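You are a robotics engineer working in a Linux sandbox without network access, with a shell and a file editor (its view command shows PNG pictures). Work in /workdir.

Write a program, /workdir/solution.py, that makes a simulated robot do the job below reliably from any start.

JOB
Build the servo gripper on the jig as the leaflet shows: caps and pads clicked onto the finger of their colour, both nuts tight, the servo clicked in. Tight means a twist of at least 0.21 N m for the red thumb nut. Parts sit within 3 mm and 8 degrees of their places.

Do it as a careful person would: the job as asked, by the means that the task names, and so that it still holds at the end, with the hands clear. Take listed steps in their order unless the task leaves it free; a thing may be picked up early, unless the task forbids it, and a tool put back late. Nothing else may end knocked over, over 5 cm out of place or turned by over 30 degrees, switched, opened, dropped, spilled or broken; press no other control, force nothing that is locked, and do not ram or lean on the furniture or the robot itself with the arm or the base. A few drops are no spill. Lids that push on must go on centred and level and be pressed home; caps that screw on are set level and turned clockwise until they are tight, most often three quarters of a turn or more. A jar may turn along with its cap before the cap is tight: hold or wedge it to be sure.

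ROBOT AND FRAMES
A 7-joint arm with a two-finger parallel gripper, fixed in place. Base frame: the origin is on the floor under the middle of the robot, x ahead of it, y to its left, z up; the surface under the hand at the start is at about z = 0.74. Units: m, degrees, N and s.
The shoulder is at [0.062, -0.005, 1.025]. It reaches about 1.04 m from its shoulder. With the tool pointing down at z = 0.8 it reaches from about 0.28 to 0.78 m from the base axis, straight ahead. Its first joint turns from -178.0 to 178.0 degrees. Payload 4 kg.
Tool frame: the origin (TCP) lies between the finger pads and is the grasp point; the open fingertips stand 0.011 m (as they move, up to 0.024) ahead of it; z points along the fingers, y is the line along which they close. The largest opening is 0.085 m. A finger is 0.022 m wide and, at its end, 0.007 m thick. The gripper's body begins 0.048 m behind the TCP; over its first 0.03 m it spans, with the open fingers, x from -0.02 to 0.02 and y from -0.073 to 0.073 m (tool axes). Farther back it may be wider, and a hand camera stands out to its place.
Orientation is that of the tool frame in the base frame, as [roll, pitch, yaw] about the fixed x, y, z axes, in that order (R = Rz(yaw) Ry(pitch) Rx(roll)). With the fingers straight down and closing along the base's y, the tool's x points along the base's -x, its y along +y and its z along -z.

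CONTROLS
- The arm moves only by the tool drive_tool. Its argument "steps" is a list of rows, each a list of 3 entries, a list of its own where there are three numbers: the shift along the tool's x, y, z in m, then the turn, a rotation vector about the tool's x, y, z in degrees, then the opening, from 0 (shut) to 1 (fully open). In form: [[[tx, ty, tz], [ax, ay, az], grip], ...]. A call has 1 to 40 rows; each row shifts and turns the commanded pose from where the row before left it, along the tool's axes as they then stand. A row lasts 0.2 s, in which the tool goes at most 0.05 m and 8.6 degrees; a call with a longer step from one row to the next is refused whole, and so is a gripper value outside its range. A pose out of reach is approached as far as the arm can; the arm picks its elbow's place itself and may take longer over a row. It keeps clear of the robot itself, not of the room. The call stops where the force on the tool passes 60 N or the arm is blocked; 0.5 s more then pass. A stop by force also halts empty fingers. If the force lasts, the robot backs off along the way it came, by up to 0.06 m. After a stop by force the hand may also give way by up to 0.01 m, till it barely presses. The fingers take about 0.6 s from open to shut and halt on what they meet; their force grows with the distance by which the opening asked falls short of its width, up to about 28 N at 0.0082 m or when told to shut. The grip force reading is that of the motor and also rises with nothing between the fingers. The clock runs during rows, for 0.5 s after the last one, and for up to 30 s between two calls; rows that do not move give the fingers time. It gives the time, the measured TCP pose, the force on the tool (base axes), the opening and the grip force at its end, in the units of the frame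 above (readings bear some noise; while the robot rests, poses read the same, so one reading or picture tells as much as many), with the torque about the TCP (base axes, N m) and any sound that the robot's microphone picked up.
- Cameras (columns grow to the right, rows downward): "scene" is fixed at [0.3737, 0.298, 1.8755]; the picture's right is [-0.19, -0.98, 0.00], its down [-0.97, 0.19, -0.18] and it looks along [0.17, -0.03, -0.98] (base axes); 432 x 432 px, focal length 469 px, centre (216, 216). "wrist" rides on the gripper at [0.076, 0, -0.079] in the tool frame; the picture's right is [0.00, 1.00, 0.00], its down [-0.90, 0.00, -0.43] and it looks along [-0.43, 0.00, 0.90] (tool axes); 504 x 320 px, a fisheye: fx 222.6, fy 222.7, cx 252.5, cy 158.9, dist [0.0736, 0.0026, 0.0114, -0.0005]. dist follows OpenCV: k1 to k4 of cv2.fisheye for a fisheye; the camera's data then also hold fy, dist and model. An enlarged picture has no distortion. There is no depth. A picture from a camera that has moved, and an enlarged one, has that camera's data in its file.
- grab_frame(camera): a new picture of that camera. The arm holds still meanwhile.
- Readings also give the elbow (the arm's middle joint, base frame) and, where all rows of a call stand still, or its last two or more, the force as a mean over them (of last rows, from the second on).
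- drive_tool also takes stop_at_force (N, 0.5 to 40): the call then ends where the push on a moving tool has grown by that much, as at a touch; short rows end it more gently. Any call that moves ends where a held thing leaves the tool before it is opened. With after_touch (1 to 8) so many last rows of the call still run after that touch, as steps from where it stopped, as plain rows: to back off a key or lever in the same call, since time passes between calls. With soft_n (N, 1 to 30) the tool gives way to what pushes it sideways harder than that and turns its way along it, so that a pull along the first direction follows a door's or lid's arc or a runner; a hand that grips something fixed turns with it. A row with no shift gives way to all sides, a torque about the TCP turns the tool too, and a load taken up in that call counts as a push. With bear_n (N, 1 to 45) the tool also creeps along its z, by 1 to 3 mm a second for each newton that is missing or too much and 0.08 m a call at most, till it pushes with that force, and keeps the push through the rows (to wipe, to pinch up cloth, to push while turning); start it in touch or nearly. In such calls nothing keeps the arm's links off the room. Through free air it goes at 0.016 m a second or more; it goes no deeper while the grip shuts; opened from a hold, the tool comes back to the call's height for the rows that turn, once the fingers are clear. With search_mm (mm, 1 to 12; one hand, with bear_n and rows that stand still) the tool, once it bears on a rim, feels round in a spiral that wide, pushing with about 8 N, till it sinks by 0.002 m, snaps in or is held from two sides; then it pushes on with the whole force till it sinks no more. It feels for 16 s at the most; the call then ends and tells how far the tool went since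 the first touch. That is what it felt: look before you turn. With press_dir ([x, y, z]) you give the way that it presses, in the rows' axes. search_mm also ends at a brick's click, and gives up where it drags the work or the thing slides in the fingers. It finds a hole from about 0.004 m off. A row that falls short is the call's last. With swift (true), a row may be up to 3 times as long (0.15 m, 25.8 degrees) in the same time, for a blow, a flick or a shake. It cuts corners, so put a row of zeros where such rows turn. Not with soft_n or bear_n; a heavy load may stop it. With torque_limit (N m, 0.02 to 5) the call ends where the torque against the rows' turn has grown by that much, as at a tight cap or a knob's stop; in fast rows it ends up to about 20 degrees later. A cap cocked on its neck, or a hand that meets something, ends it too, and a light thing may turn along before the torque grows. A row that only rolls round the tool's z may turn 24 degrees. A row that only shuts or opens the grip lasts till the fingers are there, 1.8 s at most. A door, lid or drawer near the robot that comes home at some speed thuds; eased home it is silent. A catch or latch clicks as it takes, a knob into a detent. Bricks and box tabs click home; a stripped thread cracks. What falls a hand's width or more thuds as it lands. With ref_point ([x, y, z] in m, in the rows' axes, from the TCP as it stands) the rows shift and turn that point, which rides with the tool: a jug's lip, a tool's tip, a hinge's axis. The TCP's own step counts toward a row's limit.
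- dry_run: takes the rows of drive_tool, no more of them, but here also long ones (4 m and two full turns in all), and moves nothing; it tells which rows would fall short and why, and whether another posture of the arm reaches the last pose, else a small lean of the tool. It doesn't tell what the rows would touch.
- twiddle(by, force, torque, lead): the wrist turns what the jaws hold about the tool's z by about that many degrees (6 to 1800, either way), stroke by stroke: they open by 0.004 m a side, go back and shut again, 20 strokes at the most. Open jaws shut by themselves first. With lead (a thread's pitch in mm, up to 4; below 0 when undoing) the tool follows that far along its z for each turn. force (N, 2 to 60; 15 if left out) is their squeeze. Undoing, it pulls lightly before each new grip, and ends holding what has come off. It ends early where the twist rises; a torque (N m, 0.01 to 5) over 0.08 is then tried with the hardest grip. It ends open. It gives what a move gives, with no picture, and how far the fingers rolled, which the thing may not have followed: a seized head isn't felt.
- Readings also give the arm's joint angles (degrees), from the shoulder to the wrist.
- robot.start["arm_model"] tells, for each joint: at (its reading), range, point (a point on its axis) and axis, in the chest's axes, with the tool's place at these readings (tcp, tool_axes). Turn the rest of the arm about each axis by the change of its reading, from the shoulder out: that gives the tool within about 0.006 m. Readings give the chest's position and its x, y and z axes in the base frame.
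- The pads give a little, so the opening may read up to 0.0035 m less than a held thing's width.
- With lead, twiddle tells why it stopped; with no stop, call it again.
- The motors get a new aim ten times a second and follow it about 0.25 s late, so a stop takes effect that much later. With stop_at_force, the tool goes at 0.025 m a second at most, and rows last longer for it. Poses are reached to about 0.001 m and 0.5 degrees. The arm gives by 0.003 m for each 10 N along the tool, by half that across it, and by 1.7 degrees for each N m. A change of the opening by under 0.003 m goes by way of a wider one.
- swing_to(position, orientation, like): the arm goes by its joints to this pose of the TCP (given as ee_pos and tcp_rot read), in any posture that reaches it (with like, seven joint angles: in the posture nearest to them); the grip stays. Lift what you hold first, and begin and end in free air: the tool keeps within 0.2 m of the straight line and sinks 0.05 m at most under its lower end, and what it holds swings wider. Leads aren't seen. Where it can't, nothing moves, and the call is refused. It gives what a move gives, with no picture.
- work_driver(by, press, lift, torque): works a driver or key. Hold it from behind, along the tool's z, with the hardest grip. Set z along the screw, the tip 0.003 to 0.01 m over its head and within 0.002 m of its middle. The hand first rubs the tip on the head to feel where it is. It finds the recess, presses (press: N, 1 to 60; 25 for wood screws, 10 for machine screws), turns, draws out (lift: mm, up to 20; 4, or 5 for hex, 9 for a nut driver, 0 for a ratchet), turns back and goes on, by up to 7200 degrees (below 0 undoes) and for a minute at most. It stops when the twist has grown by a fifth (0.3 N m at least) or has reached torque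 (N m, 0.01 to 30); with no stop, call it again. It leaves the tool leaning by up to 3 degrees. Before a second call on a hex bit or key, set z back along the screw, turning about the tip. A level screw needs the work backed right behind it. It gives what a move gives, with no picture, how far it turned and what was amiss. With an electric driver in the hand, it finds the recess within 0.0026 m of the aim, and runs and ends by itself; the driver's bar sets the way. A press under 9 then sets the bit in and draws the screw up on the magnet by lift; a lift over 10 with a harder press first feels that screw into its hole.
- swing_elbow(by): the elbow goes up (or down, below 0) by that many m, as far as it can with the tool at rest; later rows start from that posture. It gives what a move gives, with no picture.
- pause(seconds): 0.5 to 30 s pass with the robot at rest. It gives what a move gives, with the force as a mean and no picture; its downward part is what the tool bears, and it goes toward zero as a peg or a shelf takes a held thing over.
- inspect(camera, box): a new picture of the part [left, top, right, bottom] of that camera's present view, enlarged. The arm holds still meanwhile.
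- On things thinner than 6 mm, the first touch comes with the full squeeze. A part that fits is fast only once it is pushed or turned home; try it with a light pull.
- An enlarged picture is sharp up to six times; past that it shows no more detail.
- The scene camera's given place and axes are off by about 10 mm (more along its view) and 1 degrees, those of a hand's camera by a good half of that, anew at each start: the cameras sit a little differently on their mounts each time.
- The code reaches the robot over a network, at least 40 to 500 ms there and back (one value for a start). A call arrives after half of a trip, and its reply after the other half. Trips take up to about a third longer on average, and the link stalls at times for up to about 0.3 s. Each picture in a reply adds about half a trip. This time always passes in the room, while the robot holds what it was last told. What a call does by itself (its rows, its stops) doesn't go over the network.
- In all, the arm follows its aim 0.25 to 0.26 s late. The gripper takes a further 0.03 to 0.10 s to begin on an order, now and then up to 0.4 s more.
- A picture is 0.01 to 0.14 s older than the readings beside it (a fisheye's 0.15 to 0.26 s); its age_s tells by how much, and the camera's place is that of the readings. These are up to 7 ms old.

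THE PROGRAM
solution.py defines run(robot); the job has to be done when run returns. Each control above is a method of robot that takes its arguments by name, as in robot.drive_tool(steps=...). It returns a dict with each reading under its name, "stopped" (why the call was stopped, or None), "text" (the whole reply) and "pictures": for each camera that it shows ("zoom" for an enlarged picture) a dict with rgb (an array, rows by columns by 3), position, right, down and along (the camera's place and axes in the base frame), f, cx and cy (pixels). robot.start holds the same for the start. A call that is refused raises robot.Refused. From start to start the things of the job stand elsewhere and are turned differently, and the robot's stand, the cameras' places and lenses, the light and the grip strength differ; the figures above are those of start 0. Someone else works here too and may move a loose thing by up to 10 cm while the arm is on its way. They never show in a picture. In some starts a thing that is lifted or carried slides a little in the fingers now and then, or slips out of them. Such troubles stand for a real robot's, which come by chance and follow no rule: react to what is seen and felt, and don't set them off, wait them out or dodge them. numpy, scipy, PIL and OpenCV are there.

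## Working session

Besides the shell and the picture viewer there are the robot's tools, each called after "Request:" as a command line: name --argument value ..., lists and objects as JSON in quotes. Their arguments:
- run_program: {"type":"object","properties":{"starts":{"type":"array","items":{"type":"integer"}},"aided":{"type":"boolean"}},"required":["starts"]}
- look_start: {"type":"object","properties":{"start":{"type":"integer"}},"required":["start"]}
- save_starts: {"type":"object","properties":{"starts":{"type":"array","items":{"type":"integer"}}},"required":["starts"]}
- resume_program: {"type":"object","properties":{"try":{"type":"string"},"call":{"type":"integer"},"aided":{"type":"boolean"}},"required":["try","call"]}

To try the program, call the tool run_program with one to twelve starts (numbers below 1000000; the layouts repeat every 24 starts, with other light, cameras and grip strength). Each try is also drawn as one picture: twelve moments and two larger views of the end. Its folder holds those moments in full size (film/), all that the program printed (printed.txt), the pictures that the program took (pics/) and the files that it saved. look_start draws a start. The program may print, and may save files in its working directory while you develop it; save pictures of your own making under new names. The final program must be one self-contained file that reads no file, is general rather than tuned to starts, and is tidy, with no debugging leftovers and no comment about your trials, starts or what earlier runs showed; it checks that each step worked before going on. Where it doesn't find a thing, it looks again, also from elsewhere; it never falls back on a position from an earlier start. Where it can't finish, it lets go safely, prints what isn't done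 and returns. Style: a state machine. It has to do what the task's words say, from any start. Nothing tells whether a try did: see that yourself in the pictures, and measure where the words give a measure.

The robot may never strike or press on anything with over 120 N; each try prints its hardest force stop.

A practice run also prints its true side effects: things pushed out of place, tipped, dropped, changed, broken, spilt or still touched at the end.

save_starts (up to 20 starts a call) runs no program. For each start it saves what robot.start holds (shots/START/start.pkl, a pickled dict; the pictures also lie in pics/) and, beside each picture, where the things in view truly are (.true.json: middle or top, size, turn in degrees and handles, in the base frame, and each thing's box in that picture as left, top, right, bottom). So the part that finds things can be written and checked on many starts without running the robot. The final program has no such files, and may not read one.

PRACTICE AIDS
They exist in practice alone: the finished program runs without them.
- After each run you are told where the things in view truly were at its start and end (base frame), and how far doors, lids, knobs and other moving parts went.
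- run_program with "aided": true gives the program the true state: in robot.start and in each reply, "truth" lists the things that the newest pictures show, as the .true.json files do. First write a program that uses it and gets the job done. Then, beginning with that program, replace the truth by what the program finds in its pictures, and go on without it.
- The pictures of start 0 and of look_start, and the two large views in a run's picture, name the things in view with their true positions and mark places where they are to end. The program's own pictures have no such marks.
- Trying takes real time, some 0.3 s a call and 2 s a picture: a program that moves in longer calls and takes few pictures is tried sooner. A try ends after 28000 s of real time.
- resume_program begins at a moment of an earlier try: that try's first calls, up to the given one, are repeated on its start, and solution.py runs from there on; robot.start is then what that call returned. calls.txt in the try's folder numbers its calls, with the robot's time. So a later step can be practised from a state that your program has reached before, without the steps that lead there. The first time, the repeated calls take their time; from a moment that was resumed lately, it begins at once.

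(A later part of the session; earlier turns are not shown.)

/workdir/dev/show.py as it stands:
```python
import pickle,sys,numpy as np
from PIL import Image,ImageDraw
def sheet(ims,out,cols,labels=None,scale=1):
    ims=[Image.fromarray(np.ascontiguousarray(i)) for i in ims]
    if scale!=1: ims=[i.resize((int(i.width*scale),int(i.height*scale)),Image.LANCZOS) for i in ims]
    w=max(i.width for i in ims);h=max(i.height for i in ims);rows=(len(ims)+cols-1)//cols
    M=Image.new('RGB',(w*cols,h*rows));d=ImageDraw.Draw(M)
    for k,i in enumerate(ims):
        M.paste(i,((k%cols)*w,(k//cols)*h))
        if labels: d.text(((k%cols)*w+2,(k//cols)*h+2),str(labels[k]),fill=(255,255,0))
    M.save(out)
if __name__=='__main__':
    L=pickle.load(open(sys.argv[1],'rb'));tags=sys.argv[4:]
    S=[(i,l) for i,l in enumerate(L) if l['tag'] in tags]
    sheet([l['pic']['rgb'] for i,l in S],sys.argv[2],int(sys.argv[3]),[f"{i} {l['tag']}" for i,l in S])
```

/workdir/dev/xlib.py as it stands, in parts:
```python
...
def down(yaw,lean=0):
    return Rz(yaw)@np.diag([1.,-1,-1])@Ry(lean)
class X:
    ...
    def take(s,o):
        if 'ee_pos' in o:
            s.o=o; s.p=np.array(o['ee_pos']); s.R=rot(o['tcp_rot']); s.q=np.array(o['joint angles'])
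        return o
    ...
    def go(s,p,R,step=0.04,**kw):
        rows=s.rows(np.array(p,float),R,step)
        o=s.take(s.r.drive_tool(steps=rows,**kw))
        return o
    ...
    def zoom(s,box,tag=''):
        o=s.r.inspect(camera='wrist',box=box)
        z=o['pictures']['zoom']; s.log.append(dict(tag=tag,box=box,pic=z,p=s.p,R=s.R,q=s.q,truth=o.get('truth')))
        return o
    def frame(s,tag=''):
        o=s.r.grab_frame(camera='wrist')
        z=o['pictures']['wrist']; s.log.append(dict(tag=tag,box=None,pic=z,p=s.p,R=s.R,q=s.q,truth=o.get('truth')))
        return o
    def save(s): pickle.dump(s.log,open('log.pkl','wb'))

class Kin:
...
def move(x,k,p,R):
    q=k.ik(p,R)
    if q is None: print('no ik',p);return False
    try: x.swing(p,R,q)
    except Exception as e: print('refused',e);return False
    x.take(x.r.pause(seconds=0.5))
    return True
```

View /workdir/tmp/a.png

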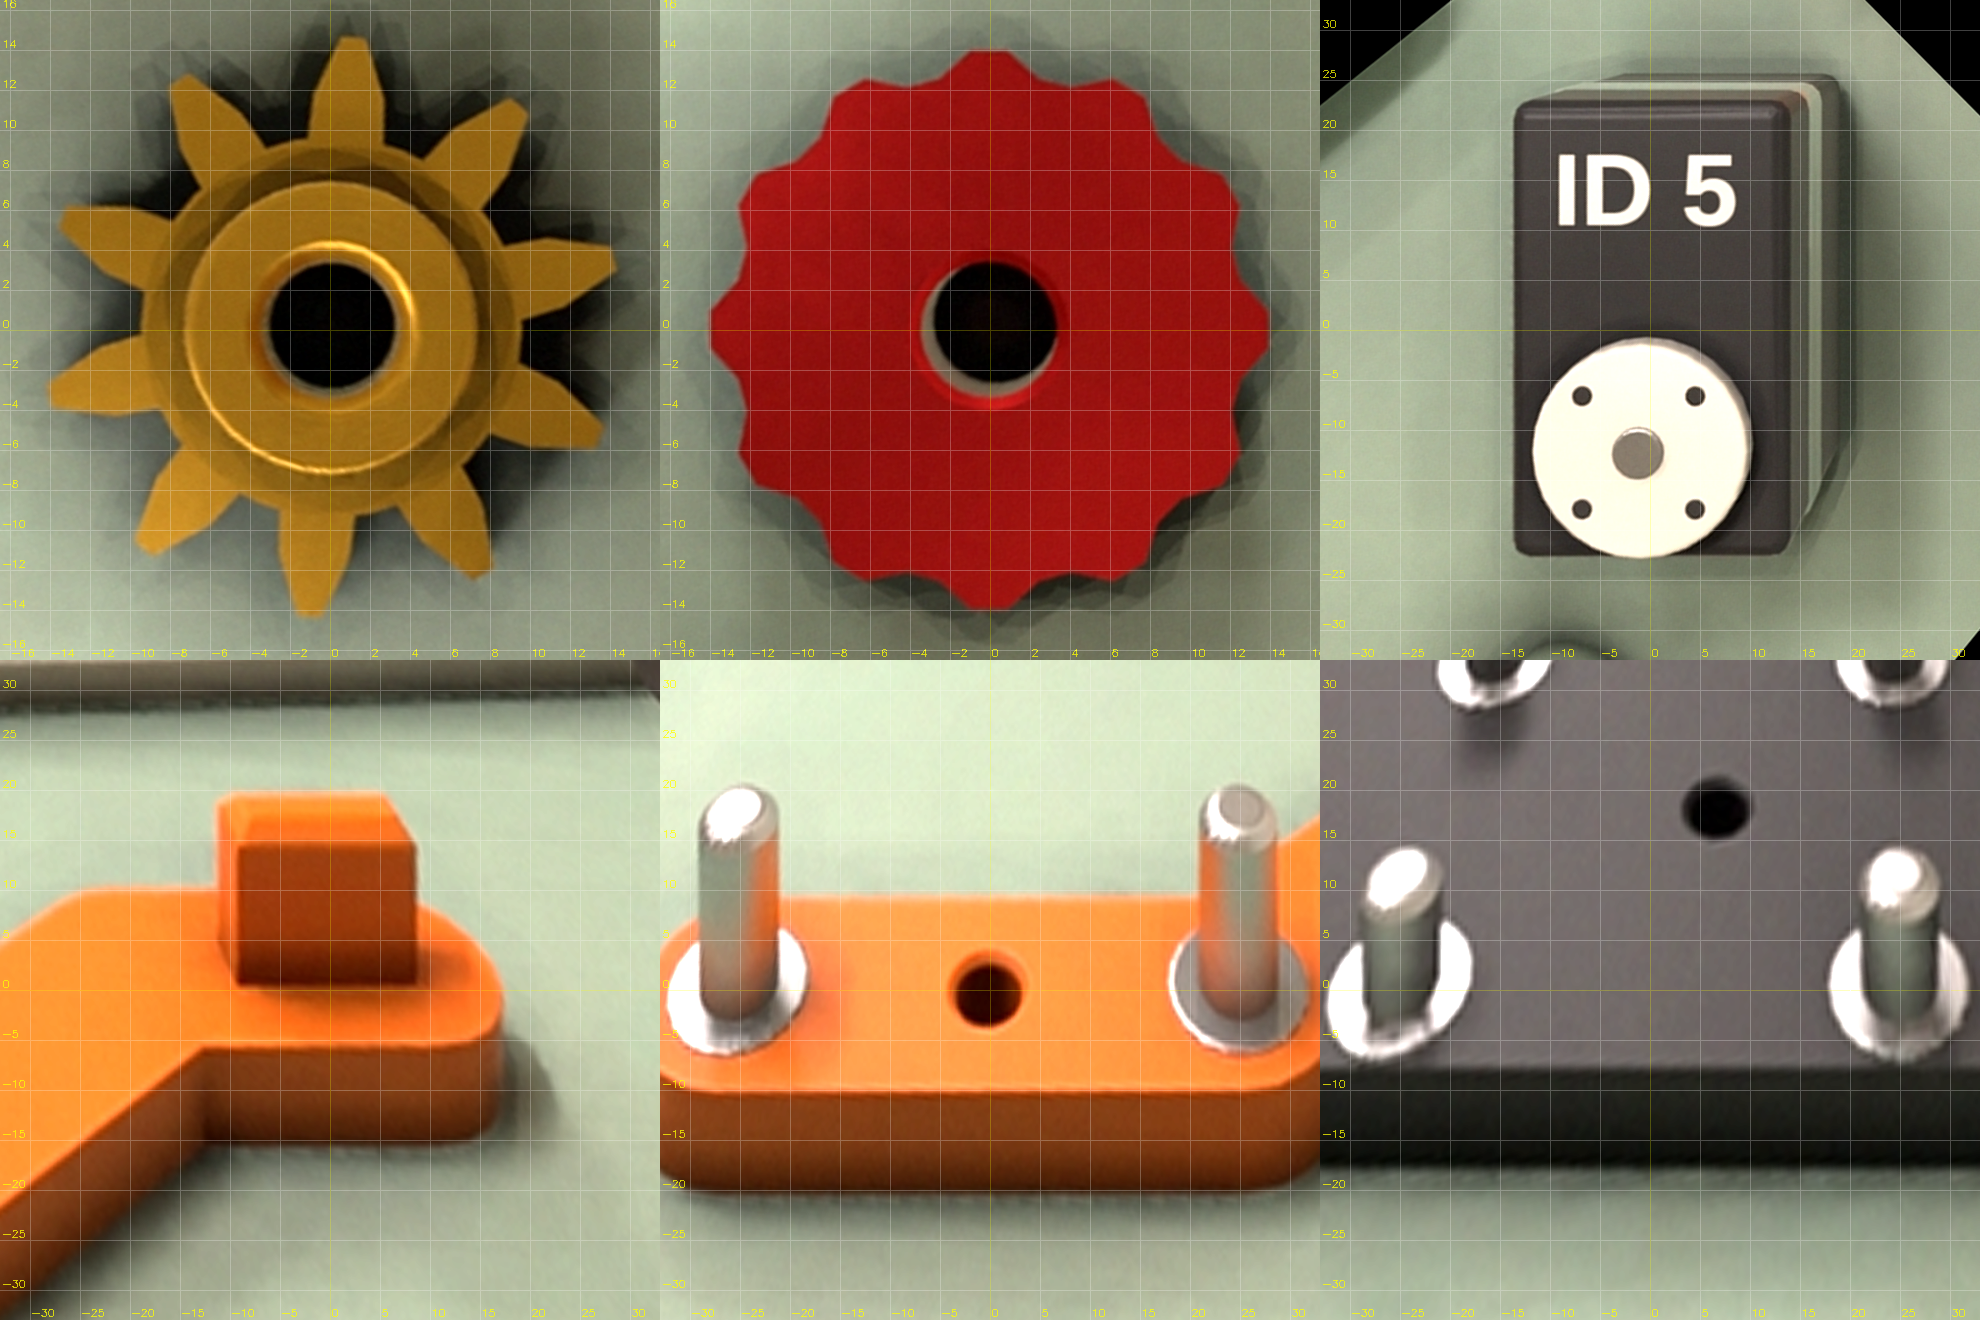

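```bash
cd /workdir; cat > solution.py <<'EOF'
import sys,os
sys.path.insert(0,'/workdir/dev')
from xlib import *
def run(robot):
    x=X(robot);k=Kin(robot.start)
    t=time.time()
    def cam(tag):
        w=x.frame()['pictures']['wrist'];A=np.array([w['right'],w['down'],w['along']]).T;R=A@CAMR
        p=w['position']-R@np.array([0.0767,0,-0.0789])
        print(tag,'cam-tcp',p*1e3,Ro.from_matrix(R).as_euler('xyz',degrees=True).round(2),'ee',x.p*1e3,x.o['tcp_rot'],x.q,x.o['clock'],round(time.time()-t,1))
    def raw(rows,**kw): return x.take(robot.drive_tool(steps=rows,**kw))
    cam('start');x.take(robot.pause(seconds=0.5));cam('pause')
    raw([[[0,0,0],[0,0,0],1]]);cam('zero')
    raw([[[0,0,0],[0,0,-20],1]]*9);cam('roll 180')
    x.take(robot.pause(seconds=0.5));cam('pause')
    x.go([0.50,-0.10,0.85],down(0));cam('go 500,-100,850')
    x.take(robot.pause(seconds=0.5));cam('pause')
    for d in (0.0003,0.0003,0.0003,-0.0003,-0.0006,0.001,-0.002):
        raw([[[d,0,0],[0,0,0],1]]);cam(f'step x {d}')
    for d in (0.0003,0.0003,-0.0006,0.002):
        raw([[[0,d,0],[0,0,0],1]]);cam(f'step y {d}')
    x.go([0.50,-0.09,0.79],down(0));cam('low')
    for g in (1.0,0.75,0.5,0.35,0.25,0.15,0.0):
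        x.grip=g;raw([[[0,0,0],[0,0,0],g]])
        x.go([0.50,-0.09,0.772],down(0))
        x.zoom([100,120,404,320],'grip')
        o=raw([[[0,0,0.005],[0,0,0],g]]*6,stop_at_force=4)
        print('grip',g,o['finger_gap'],o['grasp_force'],o['ee_pos'],o['ft_force'],o['stopped'],o['clock']);cam('touch')
        if g==0: print(o['text'])
        raw([[[0,0,-0.02],[0,0,0],g]])
    x.grip=1
    x.go([0.50,-0.09,0.95],down(0))
    for p,R in (([0.55,0.22,1.0],down(0,55)),([0.6,0.1,0.98],down(20,50))):
        x.go(p,R);x.take(robot.pause(seconds=0.5));cam('leaf');x.zoom([90,0,414,260],'leaf')
        for b in ([150,60,250,160],[250,60,350,160],[150,140,250,240],[250,140,350,240]): x.zoom(b,'leaf')
    x.save()
EOF
```

```text
(no output)
```

Request:
run_program --starts '[0]'

```text
start 0: the program ran to its end; ended at 68 s after 96 calls; force stops 0; side effects: none; picture: runs/005_start0/film.png
truly, at the start (base frame, m): black palm plate middle [0.524, 0.331, 0.759], turned -77.0 degrees; orange finger middle [0.503, -0.003, 0.754], turned -93.0 degrees; orange gear arm middle [0.719, 0.017, 0.745], turned 7.0 degrees; white link middle [0.65, -0.093, 0.745], turned -99.0 degrees; green finger middle [0.612, 0.562, 0.754], turned -94.0 degrees; green gear arm middle [0.73, 0.421, 0.745], turned -143.0 degrees; white link middle [0.79, 0.548, 0.745], turned 115.0 degrees; brass pinion middle [0.535, -0.206, 0.749], turned -95.0 degrees; blue cover plate middle [0.565, 0.437, 0.747], turned -85.0 degrees; metal spacer middle [0.732, -0.114, 0.746], turned -107.0 degrees; metal spacer middle [0.61, -0.032, 0.746], turned -174.0 degrees; orange retaining cap middle [0.628, 0.017, 0.747], turned 168.0 degrees; orange retaining cap middle [0.451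, -0.105, 0.747], turned 32.0 degrees; orange fingertip pad middle [0.464, 0.25, 0.75], turned -45.0 degrees; green retaining cap middle [0.427, -0.149, 0.747], turned 113.0 degrees; green retaining cap middle [0.829, -0.116, 0.747], turned 62.0 degrees
truly, at the end (base frame, m): black palm plate middle [0.524, 0.331, 0.759], turned -77.0 degrees; orange finger middle [0.503, -0.003, 0.754], turned -93.0 degrees; orange gear arm middle [0.719, 0.017, 0.745], turned 7.0 degrees; white link middle [0.65, -0.093, 0.745], turned -99.0 degrees; green finger middle [0.612, 0.562, 0.754], turned -94.0 degrees; green gear arm middle [0.73, 0.421, 0.745], turned -143.0 degrees; white link middle [0.79, 0.548, 0.745], turned 115.0 degrees; brass pinion middle [0.535, -0.206, 0.749], turned -95.0 degrees; blue cover plate middle [0.565, 0.437, 0.747], turned -85.0 degrees; metal spacer middle [0.732, -0.114, 0.746], turned -107.0 degrees; metal spacer middle [0.61, -0.032, 0.746], turned -174.0 degrees; orange retaining cap middle [0.628, 0.017, 0.747], turned 168.0 degrees; orange retaining cap middle [0.507, -0.142, 0.747], turned 29.0 degrees; orange fingertip pad middle [0.464, 0.25, 0.75], turned -45.0 degrees; green retaining cap middle [0.829, -0.116, 0.747], turned 62.0 degrees; green fingertip pad middle [0.722, -0.201, 0.75], turned -100.0 degrees
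80.0, 0.0, 0.2] [-50.3  68.4 -71.5 104.5  72.3  67.8 -47. ] 37.1 54.4
grip 0.35 0.0304 1.0 [0.4992, -0.0892, 0.7636] [-0.8, 0.2, 1.1] stopped in row 3: the force on the tool changed by as much as was asked; the commanded pose now lies on the row's line, as far along as the tool got 41.7
touch cam-tcp [499.0795 -88.8319 763.8077] [-179.97    0.3     0.06] ee [499.2 -89.2 763.6] [180.0, 0.4, 0.1] [-50.   68.1 -71.1 104.   71.4  67.8 -46.3] 41.7 60.2
grip 0.25 0.0211 0.0 [0.4995, -0.0904, 0.7641] [-0.2, -0.6, 0.7] stopped in row 4: the force on the tool changed by as much as was asked; the commanded pose now lies on the row's line, as far along as the tool got 46.4
touch cam-tcp [498.917  -89.9567 763.9854] [179.95  -0.16   0.06] ee [499.5 -90.4 764.1] [179.9, 0.0, 0.1] [-50.2  67.7 -70.9 104.4  71.6  67.2 -46.5] 46.4 66.7
grip 0.15 0.0123 0.0 [0.4989, -0.0912, 0.7644] [-1.0, -0.8, 1.2] stopped in row 4: the force on the tool changed by as much as was asked; the commanded pose now lies on the row's line, as far along as the tool got 51.1
touch cam-tcp [498.5689 -90.6296 764.333 ] [179.91  -0.2    0.08] ee [498.9 -91.2 764.4] [179.9, -0.1, 0.1] [-50.4  67.5 -70.7 104.5  71.5  67.  -46.4] 51.1 72.2
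grip 0.0 0.0 21.0 [0.5013, -0.0915, 0.7639] [0.0, -0.3, 0.6] stopped in row 4: the force on the tool changed by as much as was asked; the commanded pose now lies on the row's line, as far along as the tool got 55.8
touch cam-tcp [501.1082 -90.8147 763.9909] [179.94   0.14   0.03] ee [501.3 -91.5 763.9] [179.9, 0.3, 0.1] [-50.   67.6 -70.5 103.6  71.   67.3 -45.8] 55.8 78.2
clock: 55.8
ee_pos: [0.5013, -0.0915, 0.7639]
tcp_rot: [179.9, 0.3, 0.1]
ft_force: [0.0, -0.3, 0.6]
torque: [-0.04, -0.02, 0.0]
finger_gap: 0.0
grasp_force: 21.0
joint angles: [-50.0, 67.6, -70.5, 103.6, 71.0, 67.3, -45.8]
elbow: [0.2997, -0.3022, 1.193]
joints allow a turn about the tool's z of: [240.0, -220.0]
chest position: [-0.0, -0.0001, 1.0248]
chest axes: [[1.0, 0.0, 0.0], [0.0, 1.0, 0.0], [0.0, 0.0, 1.0]]
stopped in row 4: the force on the tool changed by as much as was asked; the commanded pose now lies on the row's line, as far along as the tool got
leaf cam-tcp [548.3068 220.347  996.6835] [-179.95  -54.93   -0.35] ee [548.8 220.1 996.7] [-180.0, -54.8, -0.3] [  -0.6   31.5  -60.1  122.8  104.2   62.9 -125.1] 62.3 84.6
leaf cam-tcp [603.5715 101.3555 980.1667] [179.8  -50.19  20.44] ee [603.5 100.8 980.1] [179.8, -50.1, 20.4] [ -42.4   32.5  -63.5  122.8  124.9   19.3 -101.8] 66.3 93.7
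```

```bash
cd /workdir; head -38 runs/005_start0/printed.txt | sed 's/stopped in row.*got//' | cut -c1-200; python3 dev/show.py runs/005_start0/log.pkl tmp/a.png 5 grip leaf; python3 -c "
from PIL import Image
i=Image.open('tmp/a.png');i.resize((int(i.width*.75),int(i.height*.75))).save('tmp/a.png')"
```

```text
start cam-tcp [542.1225 -37.2422 988.221 ] [179.98   0.09 179.95] ee [542.  -37.9 988.2] [180.0, 0.0, -180.0] [  20.3   29.5   39.9   84.   -19.2   73.5 -158.5] 0.0 1.5
pause cam-tcp [542.1052 -37.2737 988.3035] [179.97   0.08 179.92] ee [542.  -37.7 988.2] [180.0, 0.0, -180.0] [  20.3   29.5   39.9   84.   -19.2   73.5 -158.6] 1.4 3.4
zero cam-tcp [542.1157 -37.2737 988.307 ] [179.97   0.08 179.92] ee [542.  -37.7 988.2] [180.0, 0.0, -180.0] [  20.3   29.5   39.9   84.   -19.2   73.5 -158.6] 2.4 5.3
roll 180 cam-tcp [541.4862 -37.0086 988.1155] [-179.76   -0.21   -0.2 ] ee [541.9 -38.1 988.3] [-179.8, -0.2, 0.0] [-43.   53.  -85.8  81.6  52.7  91.4 -37.7] 5.5 8.3
pause cam-tcp [541.362  -36.9103 988.2469] [-179.79   -0.19   -0.31] ee [541.8 -37.5 988.2] [-179.8, -0.1, -0.3] [-42.9  52.9 -85.6  81.5  52.6  91.4 -38. ] 6.9 10.4
go 500,-100,850 cam-tcp [ 500.7507 -100.685   848.2462] [179.98  -0.04   0.12] ee [ 501.1 -101.2  848. ] [180.0, 0.1, 0.2] [-53.6  62.3 -79.8 100.   63.7  76.5 -40.5] 8.8 12.8
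pause cam-tcp [ 500.8749 -100.5128  848.5148] [179.96  -0.06   0.12] ee [ 501.4 -101.   848.4] [180.0, 0.0, 0.2] [-53.5  62.2 -79.8 100.   63.6  76.5 -40.5] 10.1 15.1
step x 0.0003 cam-tcp [ 500.8784 -100.5059  848.5252] [179.97  -0.06   0.12] ee [ 501.4 -101.   848.4] [180.0, 0.0, 0.2] [-53.5  62.2 -79.8 100.   63.6  76.5 -40.6] 11.2 16.9
step x 0.0003 cam-tcp [ 501.0477 -100.6016  849.4553] [-179.98   -0.11    0.1 ] ee [ 501.3 -101.1  849.6] [180.0, 0.0, 0.2] [-53.6  62.1 -79.9  99.9  63.5  76.5 -40.5] 12.4 18.6
step x 0.0003 cam-tcp [ 501.0304 -100.6052  849.2728] [-179.98   -0.09    0.1 ] ee [ 501.3 -101.1  849.5] [180.0, 0.0, 0.2] [-53.6  62.2 -79.9  99.9  63.5  76.5 -40.5] 13.6 20.4
step x -0.0003 cam-tcp [501.3026 -99.5433 849.4938] [-180.     -0.08    0.11] ee [501.5 -99.8 849.6] [180.0, 0.0, 0.2] [-53.5  62.1 -79.8  99.9  63.5  76.5 -40.6] 14.7 22.2
step x -0.0006 cam-tcp [ 499.7408 -100.3677  850.6693] [179.99  -0.1    0.12] ee [ 500.2 -100.9  850.6] [180.0, 0.0, 0.2] [-53.7  62.  -80.  100.1  63.4  76.5 -40.5] 15.8 23.9
step x 0.001 cam-tcp [ 502.0235 -100.8225  850.4867] [-179.99   -0.09    0.1 ] ee [ 502.4 -101.4  850.5] [180.0, 0.0, 0.1] [-53.5  62.1 -79.8  99.6  63.4  76.6 -40.3] 16.9 25.6
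step x -0.002 cam-tcp [ 499.3408 -100.8433  851.4588] [-180.     -0.1     0.11] ee [ 499.2 -101.7  851.6] [180.0, 0.0, 0.2] [-53.9  61.8 -80.  100.2  63.3  76.4 -40.4] 18.0 27.2
step y 0.0003 cam-tcp [ 499.413  -100.9085  851.3903] [-179.98   -0.08    0.1 ] ee [ 499.4 -101.7  851.4] [180.0, 0.0, 0.2] [-53.9  61.8 -80.  100.1  63.2  76.5 -40.4] 19.2 28.9
step y 0.0003 cam-tcp [ 498.6373 -101.1363  851.4588] [180.   -0.1   0.1] ee [ 498.6 -101.1  851.3] [180.0, 0.0, 0.2] [-53.9  61.8 -80.  100.3  63.2  76.4 -40.5] 20.3 30.4
step y -0.0006 cam-tcp [498.8026 -99.9295 851.0938] [-179.99   -0.08    0.11] ee [ 499.2 -100.3  851.2] [180.0, 0.0, 0.2] [-53.7  61.8 -79.9 100.3  63.2  76.4 -40.6] 21.4 32.1
step y 0.002 cam-tcp [ 498.5235 -102.2364  850.3867] [-179.99   -0.09    0.11] ee [ 499.  -102.7  850.6] [180.0, 0.0, 0.1] [-54.   61.8 -79.8 100.3  63.3  76.3 -40.3] 22.5 33.8
low cam-tcp [500.1814 -88.5921 786.4161] [179.98   0.01   0.13] ee [500.4 -88.7 786.2] [180.0, 0.2, 0.2] [-50.9  67.2 -74.6 103.4  70.1  71.  -45.8] 23.8 36.0
grip 1.0 0.0851 0.1 [0.5001, -0.0926, 0.7646] [-0.1, -0.4, 1.2]  27.5
touch cam-tcp [499.8199 -92.2301 764.5763] [179.95  -0.09   0.12] ee [500.1 -92.6 764.6] [179.9, 0.0, 0.2] [-50.7  68.7 -72.2 104.1  72.4  68.6 -46.5] 27.5 41.3
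grip 0.75 0.0641 0.0 [0.4999, -0.0904, 0.7637] [0.9, 0.1, 0.4]  32.5
touch cam-tcp [499.4823 -89.9188 763.8204] [179.99  -0.13   0.09] ee [499.9 -90.4 763.7] [180.0, 0.0, 0.1] [-50.5  68.6 -71.9 104.3  72.4  68.2 -46.8] 32.5 47.7
grip 0.5 0.0423 0.0 [0.4988, -0.0892, 0.7622] [-0.2, -0.6, 0.6]  37.1
touch cam-tcp [498.5996 -89.4571 762.2029] [179.98  -0.15   0.1 ] ee [498.8 -89.2 762.2] [-180.0, 0.0, 0.2] [-50.3  68.4 -71.5 104.5  72.3  67.8 -47. ] 37.1 54.4
grip 0.35 0.0304 1.0 [0.4992, -0.0892, 0.7636] [-0.8, 0.2, 1.1]  41.7
touch cam-tcp [499.0795 -88.8319 763.8077] [-179.97    0.3     0.06] ee [499.2 -89.2 763.6] [180.0, 0.4, 0.1] [-50.   68.1 -71.1 104.   71.4  67.8 -46.3] 41.7 60.2
grip 0.25 0.0211 0.0 [0.4995, -0.0904, 0.7641] [-0.2, -0.6, 0.7]  46.4
touch cam-tcp [498.917  -89.9567 763.9854] [179.95  -0.16   0.06] ee [499.5 -90.4 764.1] [179.9, 0.0, 0.1] [-50.2  67.7 -70.9 104.4  71.6  67.2 -46.5] 46.4 66.7
grip 0.15 0.0123 0.0 [0.4989, -0.0912, 0.7644] [-1.0, -0.8, 1.2]  51.1
touch cam-tcp [498.5689 -90.6296 764.333 ] [179.91  -0.2    0.08] ee [498.9 -91.2 764.4] [179.9, -0.1, 0.1] [-50.4  67.5 -70.7 104.5  71.5  67.  -46.4] 51.1 72.2
grip 0.0 0.0 21.0 [0.5013, -0.0915, 0.7639] [0.0, -0.3, 0.6]  55.8
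touch cam-tcp [501.1082 -90.8147 763.9909] [179.94   0.14   0.03] ee [501.3 -91.5 763.9] [179.9, 0.3, 0.1] [-50.   67.6 -70.5 103.6  71.   67.3 -45.8] 55.8 78.2
clock: 55.8
ee_pos: [0.5013, -0.0915, 0.7639]
tcp_rot: [179.9, 0.3, 0.1]
ft_force: [0.0, -0.3, 0.6]
torque: [-0.04, -0.02, 0.0]
```

View /workdir/tmp/a.png

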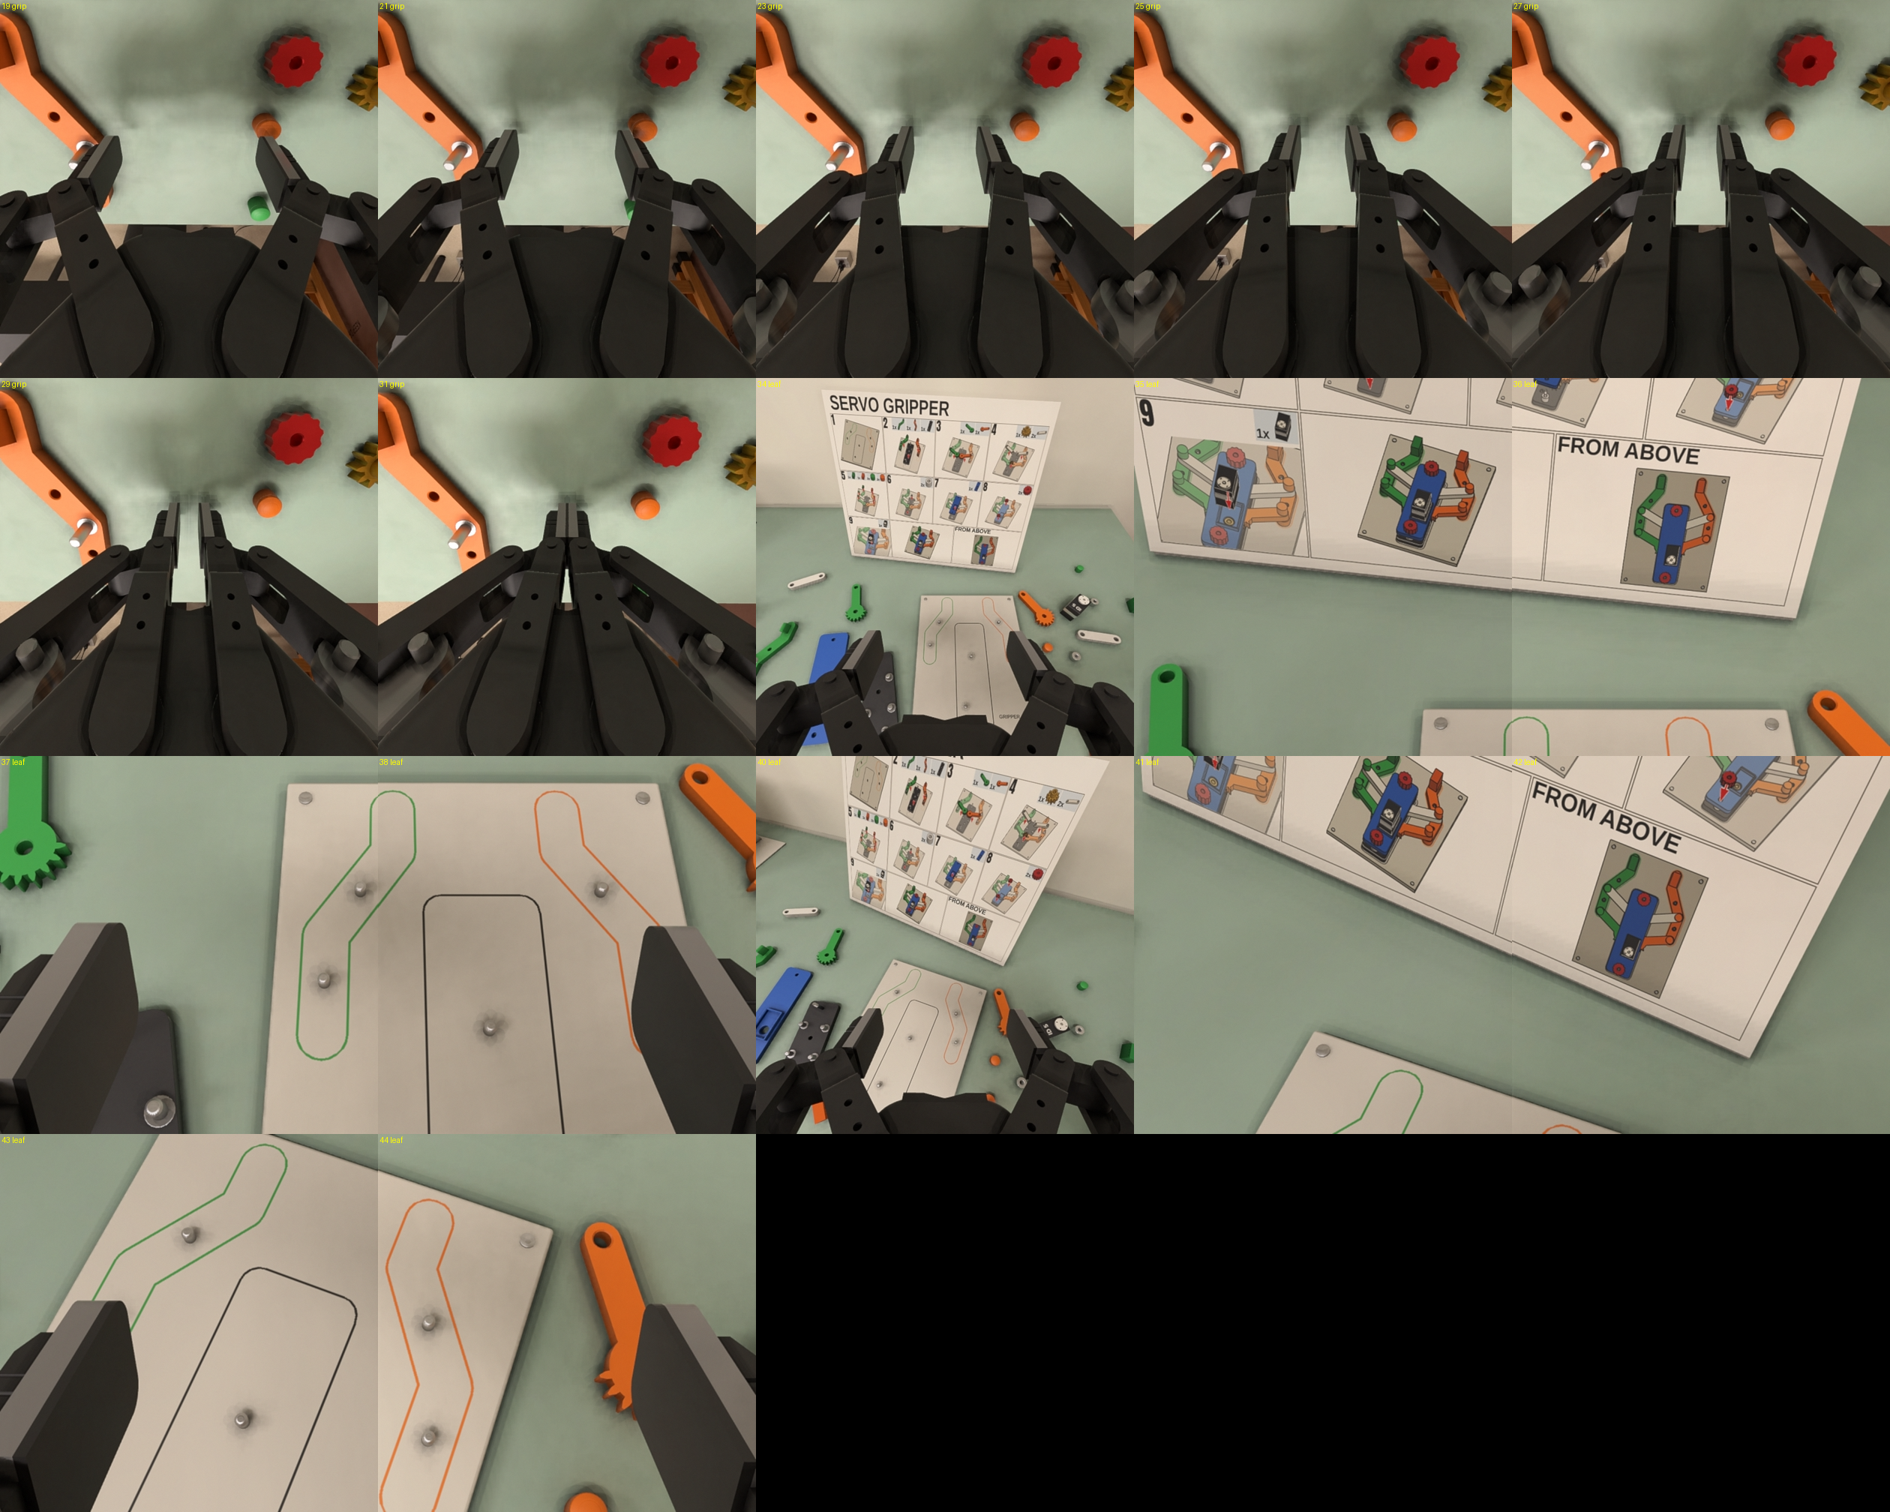

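```bash
cd /workdir; grep swing runs/004_start0/calls.txt | head -12 | tr '\n' ';'; cat > solution.py <<'EOF'
import sys,os
sys.path.insert(0,'/workdir/dev')
from xlib import *
def run(robot):
    x=X(robot);k=Kin(robot.start);rng=np.random.default_rng(0)
    t=time.time()
    P=np.array([0.55,0.15,0.85]);R=down(15)
    move(x,k,P,R);print('swung',(x.p-P)*1e3,x.q,x.o['clock'])
    c=P.copy()
    def step(d,n=1,tail=0,tag='',**kw):
        nonlocal c
        x.take(robot.drive_tool(steps=[[(R.T@np.array(d)/n).tolist(),[0,0,0],1]]*n+[[[0,0,0],[0,0,0],1]]*tail,**kw));c=c+d
        print(tag,'step',(np.array(d)*1e3).round(1),'err',((x.p-c)*1e3).round(1),Ro.from_matrix(x.R@R.T).as_rotvec(degrees=True).round(1),x.o['ft_force'],x.o['clock'])
    for i in range(2):
        for d in ([.03,0,0],[-.03,0,0],[0,.03,0],[0,-.03,0],[0,0,.03],[0,0,-.03]): step(d)
    step([0,0,0],tail=5,tag='rest')
    for d in ([.03,0,0],[-.03,0,0],[0,.03,0],[0,-.03,0],[0,0,.03],[0,0,-.03]): step(d,n=6,tag='slow')
    for d in ([.03,0,0],[-.03,0,0],[0,.03,0],[0,-.03,0],[0,0,.03],[0,0,-.03]): step(d,tail=6,tag='tail')
    for i in range(10): step([0,0,-.002],tag='down')
    for i in range(6): step([0,0,-.002],tag='guard',stop_at_force=10)
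    for j in range(4):
        step(rng.normal(0,.015,3).clip(-.025,.025),n=2,tag='NEW');goal=c.copy()
        for i in range(5):
            step((goal-x.p)*.7,tag='   corr');print('        miss',((x.p-goal)*1e3).round(1))
    print(time.time()-t)
EOF
```

```text
1 8.7 s swing_to;4 15.5 s swing_to;7 20.9 s swing_to;10 35.4 s swing_to;13 40.9 s swing_to;16 54.1 s swing_to;19 59.4 s swing_to;22 66.2 s swing_to;25 72.3 s swing_to;28 87.5 s swing_to;31 102.1 s swing_to;34 115.9 s swing_to;
```

Request:
run_program --starts '[0]'

```text
start 0: the program ran to its end; ended at 81 s after 67 calls; force stops 0; side effects: none; picture: runs/006_start0/film.png
truly, at the start (base frame, m): black palm plate middle [0.524, 0.331, 0.759], turned -77.0 degrees; orange finger middle [0.503, -0.003, 0.754], turned -93.0 degrees; orange gear arm middle [0.719, 0.017, 0.745], turned 7.0 degrees; white link middle [0.65, -0.093, 0.745], turned -99.0 degrees; green finger middle [0.612, 0.562, 0.754], turned -94.0 degrees; green gear arm middle [0.73, 0.421, 0.745], turned -143.0 degrees; white link middle [0.79, 0.548, 0.745], turned 115.0 degrees; brass pinion middle [0.535, -0.206, 0.749], turned -95.0 degrees; blue cover plate middle [0.565, 0.437, 0.747], turned -85.0 degrees; metal spacer middle [0.732, -0.114, 0.746], turned -107.0 degrees; metal spacer middle [0.61, -0.032, 0.746], turned -174.0 degrees; orange retaining cap middle [0.628, 0.017, 0.747], turned 168.0 degrees; orange retaining cap middle [0.451, -0.105, 0.747], turned 32.0 degrees; orange fingertip pad middle [0.464, 0.25, 0.75], turned -45.0 degrees; green retaining cap middle [0.427, -0.149, 0.747], turned 113.0 degrees; green retaining cap middle [0.829, -0.116, 0.747], turned 62.0 degrees
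truly, at the end (base frame, m): black palm plate middle [0.524, 0.331, 0.759], turned -77.0 degrees; orange finger middle [0.503, -0.003, 0.754], turned -93.0 degrees; orange gear arm middle [0.719, 0.017, 0.745], turned 7.0 degrees; white link middle [0.65, -0.093, 0.745], turned -99.0 degrees; green finger middle [0.612, 0.562, 0.754], turned -94.0 degrees; green gear arm middle [0.73, 0.421, 0.745], turned -143.0 degrees; white link middle [0.79, 0.548, 0.745], turned 115.0 degrees; brass pinion middle [0.535, -0.206, 0.749], turned -95.0 degrees; blue cover plate middle [0.565, 0.437, 0.747], turned -85.0 degrees; metal spacer middle [0.732, -0.114, 0.746], turned -107.0 degrees; metal spacer middle [0.61, -0.032, 0.746], turned -174.0 degrees; orange retaining cap middle [0.628, 0.017, 0.747], turned 168.0 degrees; orange retaining cap middle [0.451, -0.105, 0.747], turned 32.0 degrees; orange fingertip pad middle [0.464, 0.25, 0.75], turned -45.0 degrees; green retaining cap middle [0.427, -0.149, 0.747], turned 113.0 degrees; green retaining cap middle [0.829, -0.116, 0.747], turned 62.0 degrees
 0.  -0.1 -0.1] [-0.3, -0.1, 0.3] 62.3
        miss [-0.2  0.4  0.3]
   corr step [ 0.1 -0.3 -0.2] err [-0.  -0.1  0.2] [ 0.  -0.1 -0.1] [0.5, -0.2, -0.1] 63.2
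        miss [-0.2  0.4  0.1]
   corr step [ 0.1 -0.3 -0.1] err [ 0.9 -0.1 -1.1] [ 0.   0.  -0.1] [-1.5, 0.1, 0.6] 64.1
        miss [ 0.8  0.1 -1.3]
   corr step [-0.6 -0.1  0.9] err [ 0.2  0.1 -0.6] [ 0.  -0.1 -0.1] [-0.1, 1.0, -0.1] 64.9
        miss [-0.4  0.3  0.1]
NEW step [ 1.6 -8.   5.4] err [ 0.1 -0.1 -0.2] [ 0.  -0.1 -0.1] [-0.1, 0.0, -0.1] 66.0
   corr step [-0.1  0.1  0.1] err [-0.  -0.2  0.5] [ 0.  -0.1 -0.1] [0.6, 0.1, -0.4] 66.8
        miss [-0.2 -0.1  0.6]
   corr step [ 0.1  0.1 -0.5] err [-0.1 -0.4 -0.3] [ 0.  -0.1 -0.1] [0.2, 0.2, -0.4] 67.7
        miss [-0.1 -0.2 -0.7]
   corr step [0.  0.2 0.5] err [-0.1 -0.4  0.5] [ 0.  -0.1 -0.1] [-0.2, 0.2, 0.2] 68.6
        miss [-0.1 -0.1  0.6]
   corr step [ 0.   0.1 -0.5] err [0.2 0.4 1.1] [-0.1 -0.1 -0.1] [-0.6, 0.9, -0.4] 69.5
        miss [0.2 0.8 0.7]
   corr step [-0.2 -0.5 -0.5] err [ 0.2 -0.3  0.3] [ 0.  -0.1 -0.1] [0.1, 0.4, -0.8] 70.3
        miss [ 0.  -0.4 -0.6]
NEW step [ 19.6  14.2 -10.6] err [ 0.3 -0.3 -0.4] [-0.1 -0.  -0.1] [-0.1, -0.1, 1.0] 71.4
   corr step [-0.2  0.2  0.3] err [ 0.3 -0.7 -0.4] [ 0.  -0.1 -0.1] [0.2, -0.4, 0.1] 72.3
        miss [ 0.1 -0.5 -0.1]
   corr step [-0.1  0.3  0.1] err [ 0.6  0.1 -0.4] [-0.1 -0.1 -0.1] [0.5, -0.2, 0.0] 73.1
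        miss [ 0.3  0.6 -0. ]
   corr step [-0.2 -0.4  0. ] err [-0.8 -0.4  0.5] [ 0.  -0.1 -0.1] [0.3, 0.9, -0.6] 74.0
        miss [-1.3 -0.3  0.9]
   corr step [ 0.9  0.2 -0.6] err [-0.4 -0.6 -0. ] [ 0.  -0.1 -0.1] [-0.1, 0.3, 0.2] 74.8
        miss [-0.  -0.3 -0.2]
   corr step [0.  0.2 0.2] err [-0.5 -0.8 -0.2] [ 0.  -0.1 -0.1] [0.3, 0.3, 0.0] 75.7
        miss [-0.1 -0.3 -0.2]
NEW step [-19.   -9.3   0.6] err [ 0.7 -0.5 -0.6] [ 0.1 -0.2 -0.1] [0.6, -0.2, 0.5] 76.8
   corr step [-0.5  0.4  0.4] err [ 0.1 -0.4 -1.2] [ 0.  -0.1 -0.1] [0.5, -0.3, 0.1] 77.7
        miss [-0.4 -0.  -0.8]
   corr step [0.3 0.  0.6] err [ 0.2 -0.3 -0.6] [ 0.  -0.1 -0.1] [0.0, -0.2, 0.7] 78.6
        miss [-0.1  0.1  0.4]
   corr step [ 0.  -0.1 -0.3] err [ 0.1 -0.2 -0.4] [ 0.  -0.1 -0.1] [0.2, 0.0, 0.2] 79.5
        miss [-0.1  0.1  0.3]
   corr step [ 0.  -0.1 -0.2] err [ 0.1 -0.1 -0.2] [ 0.  -0.1 -0.1] [-0.2, 0.0, -0.4] 80.3
        miss [-0.1  0.1  0.3]
   corr step [ 0.  -0.1 -0.2] err [ 0.  -0.1 -0. ] [ 0.  -0.1 -0.1] [0.3, 0.1, -0.3] 81.2
        miss [-0.1  0.1  0.3]
68.51048135757446
```

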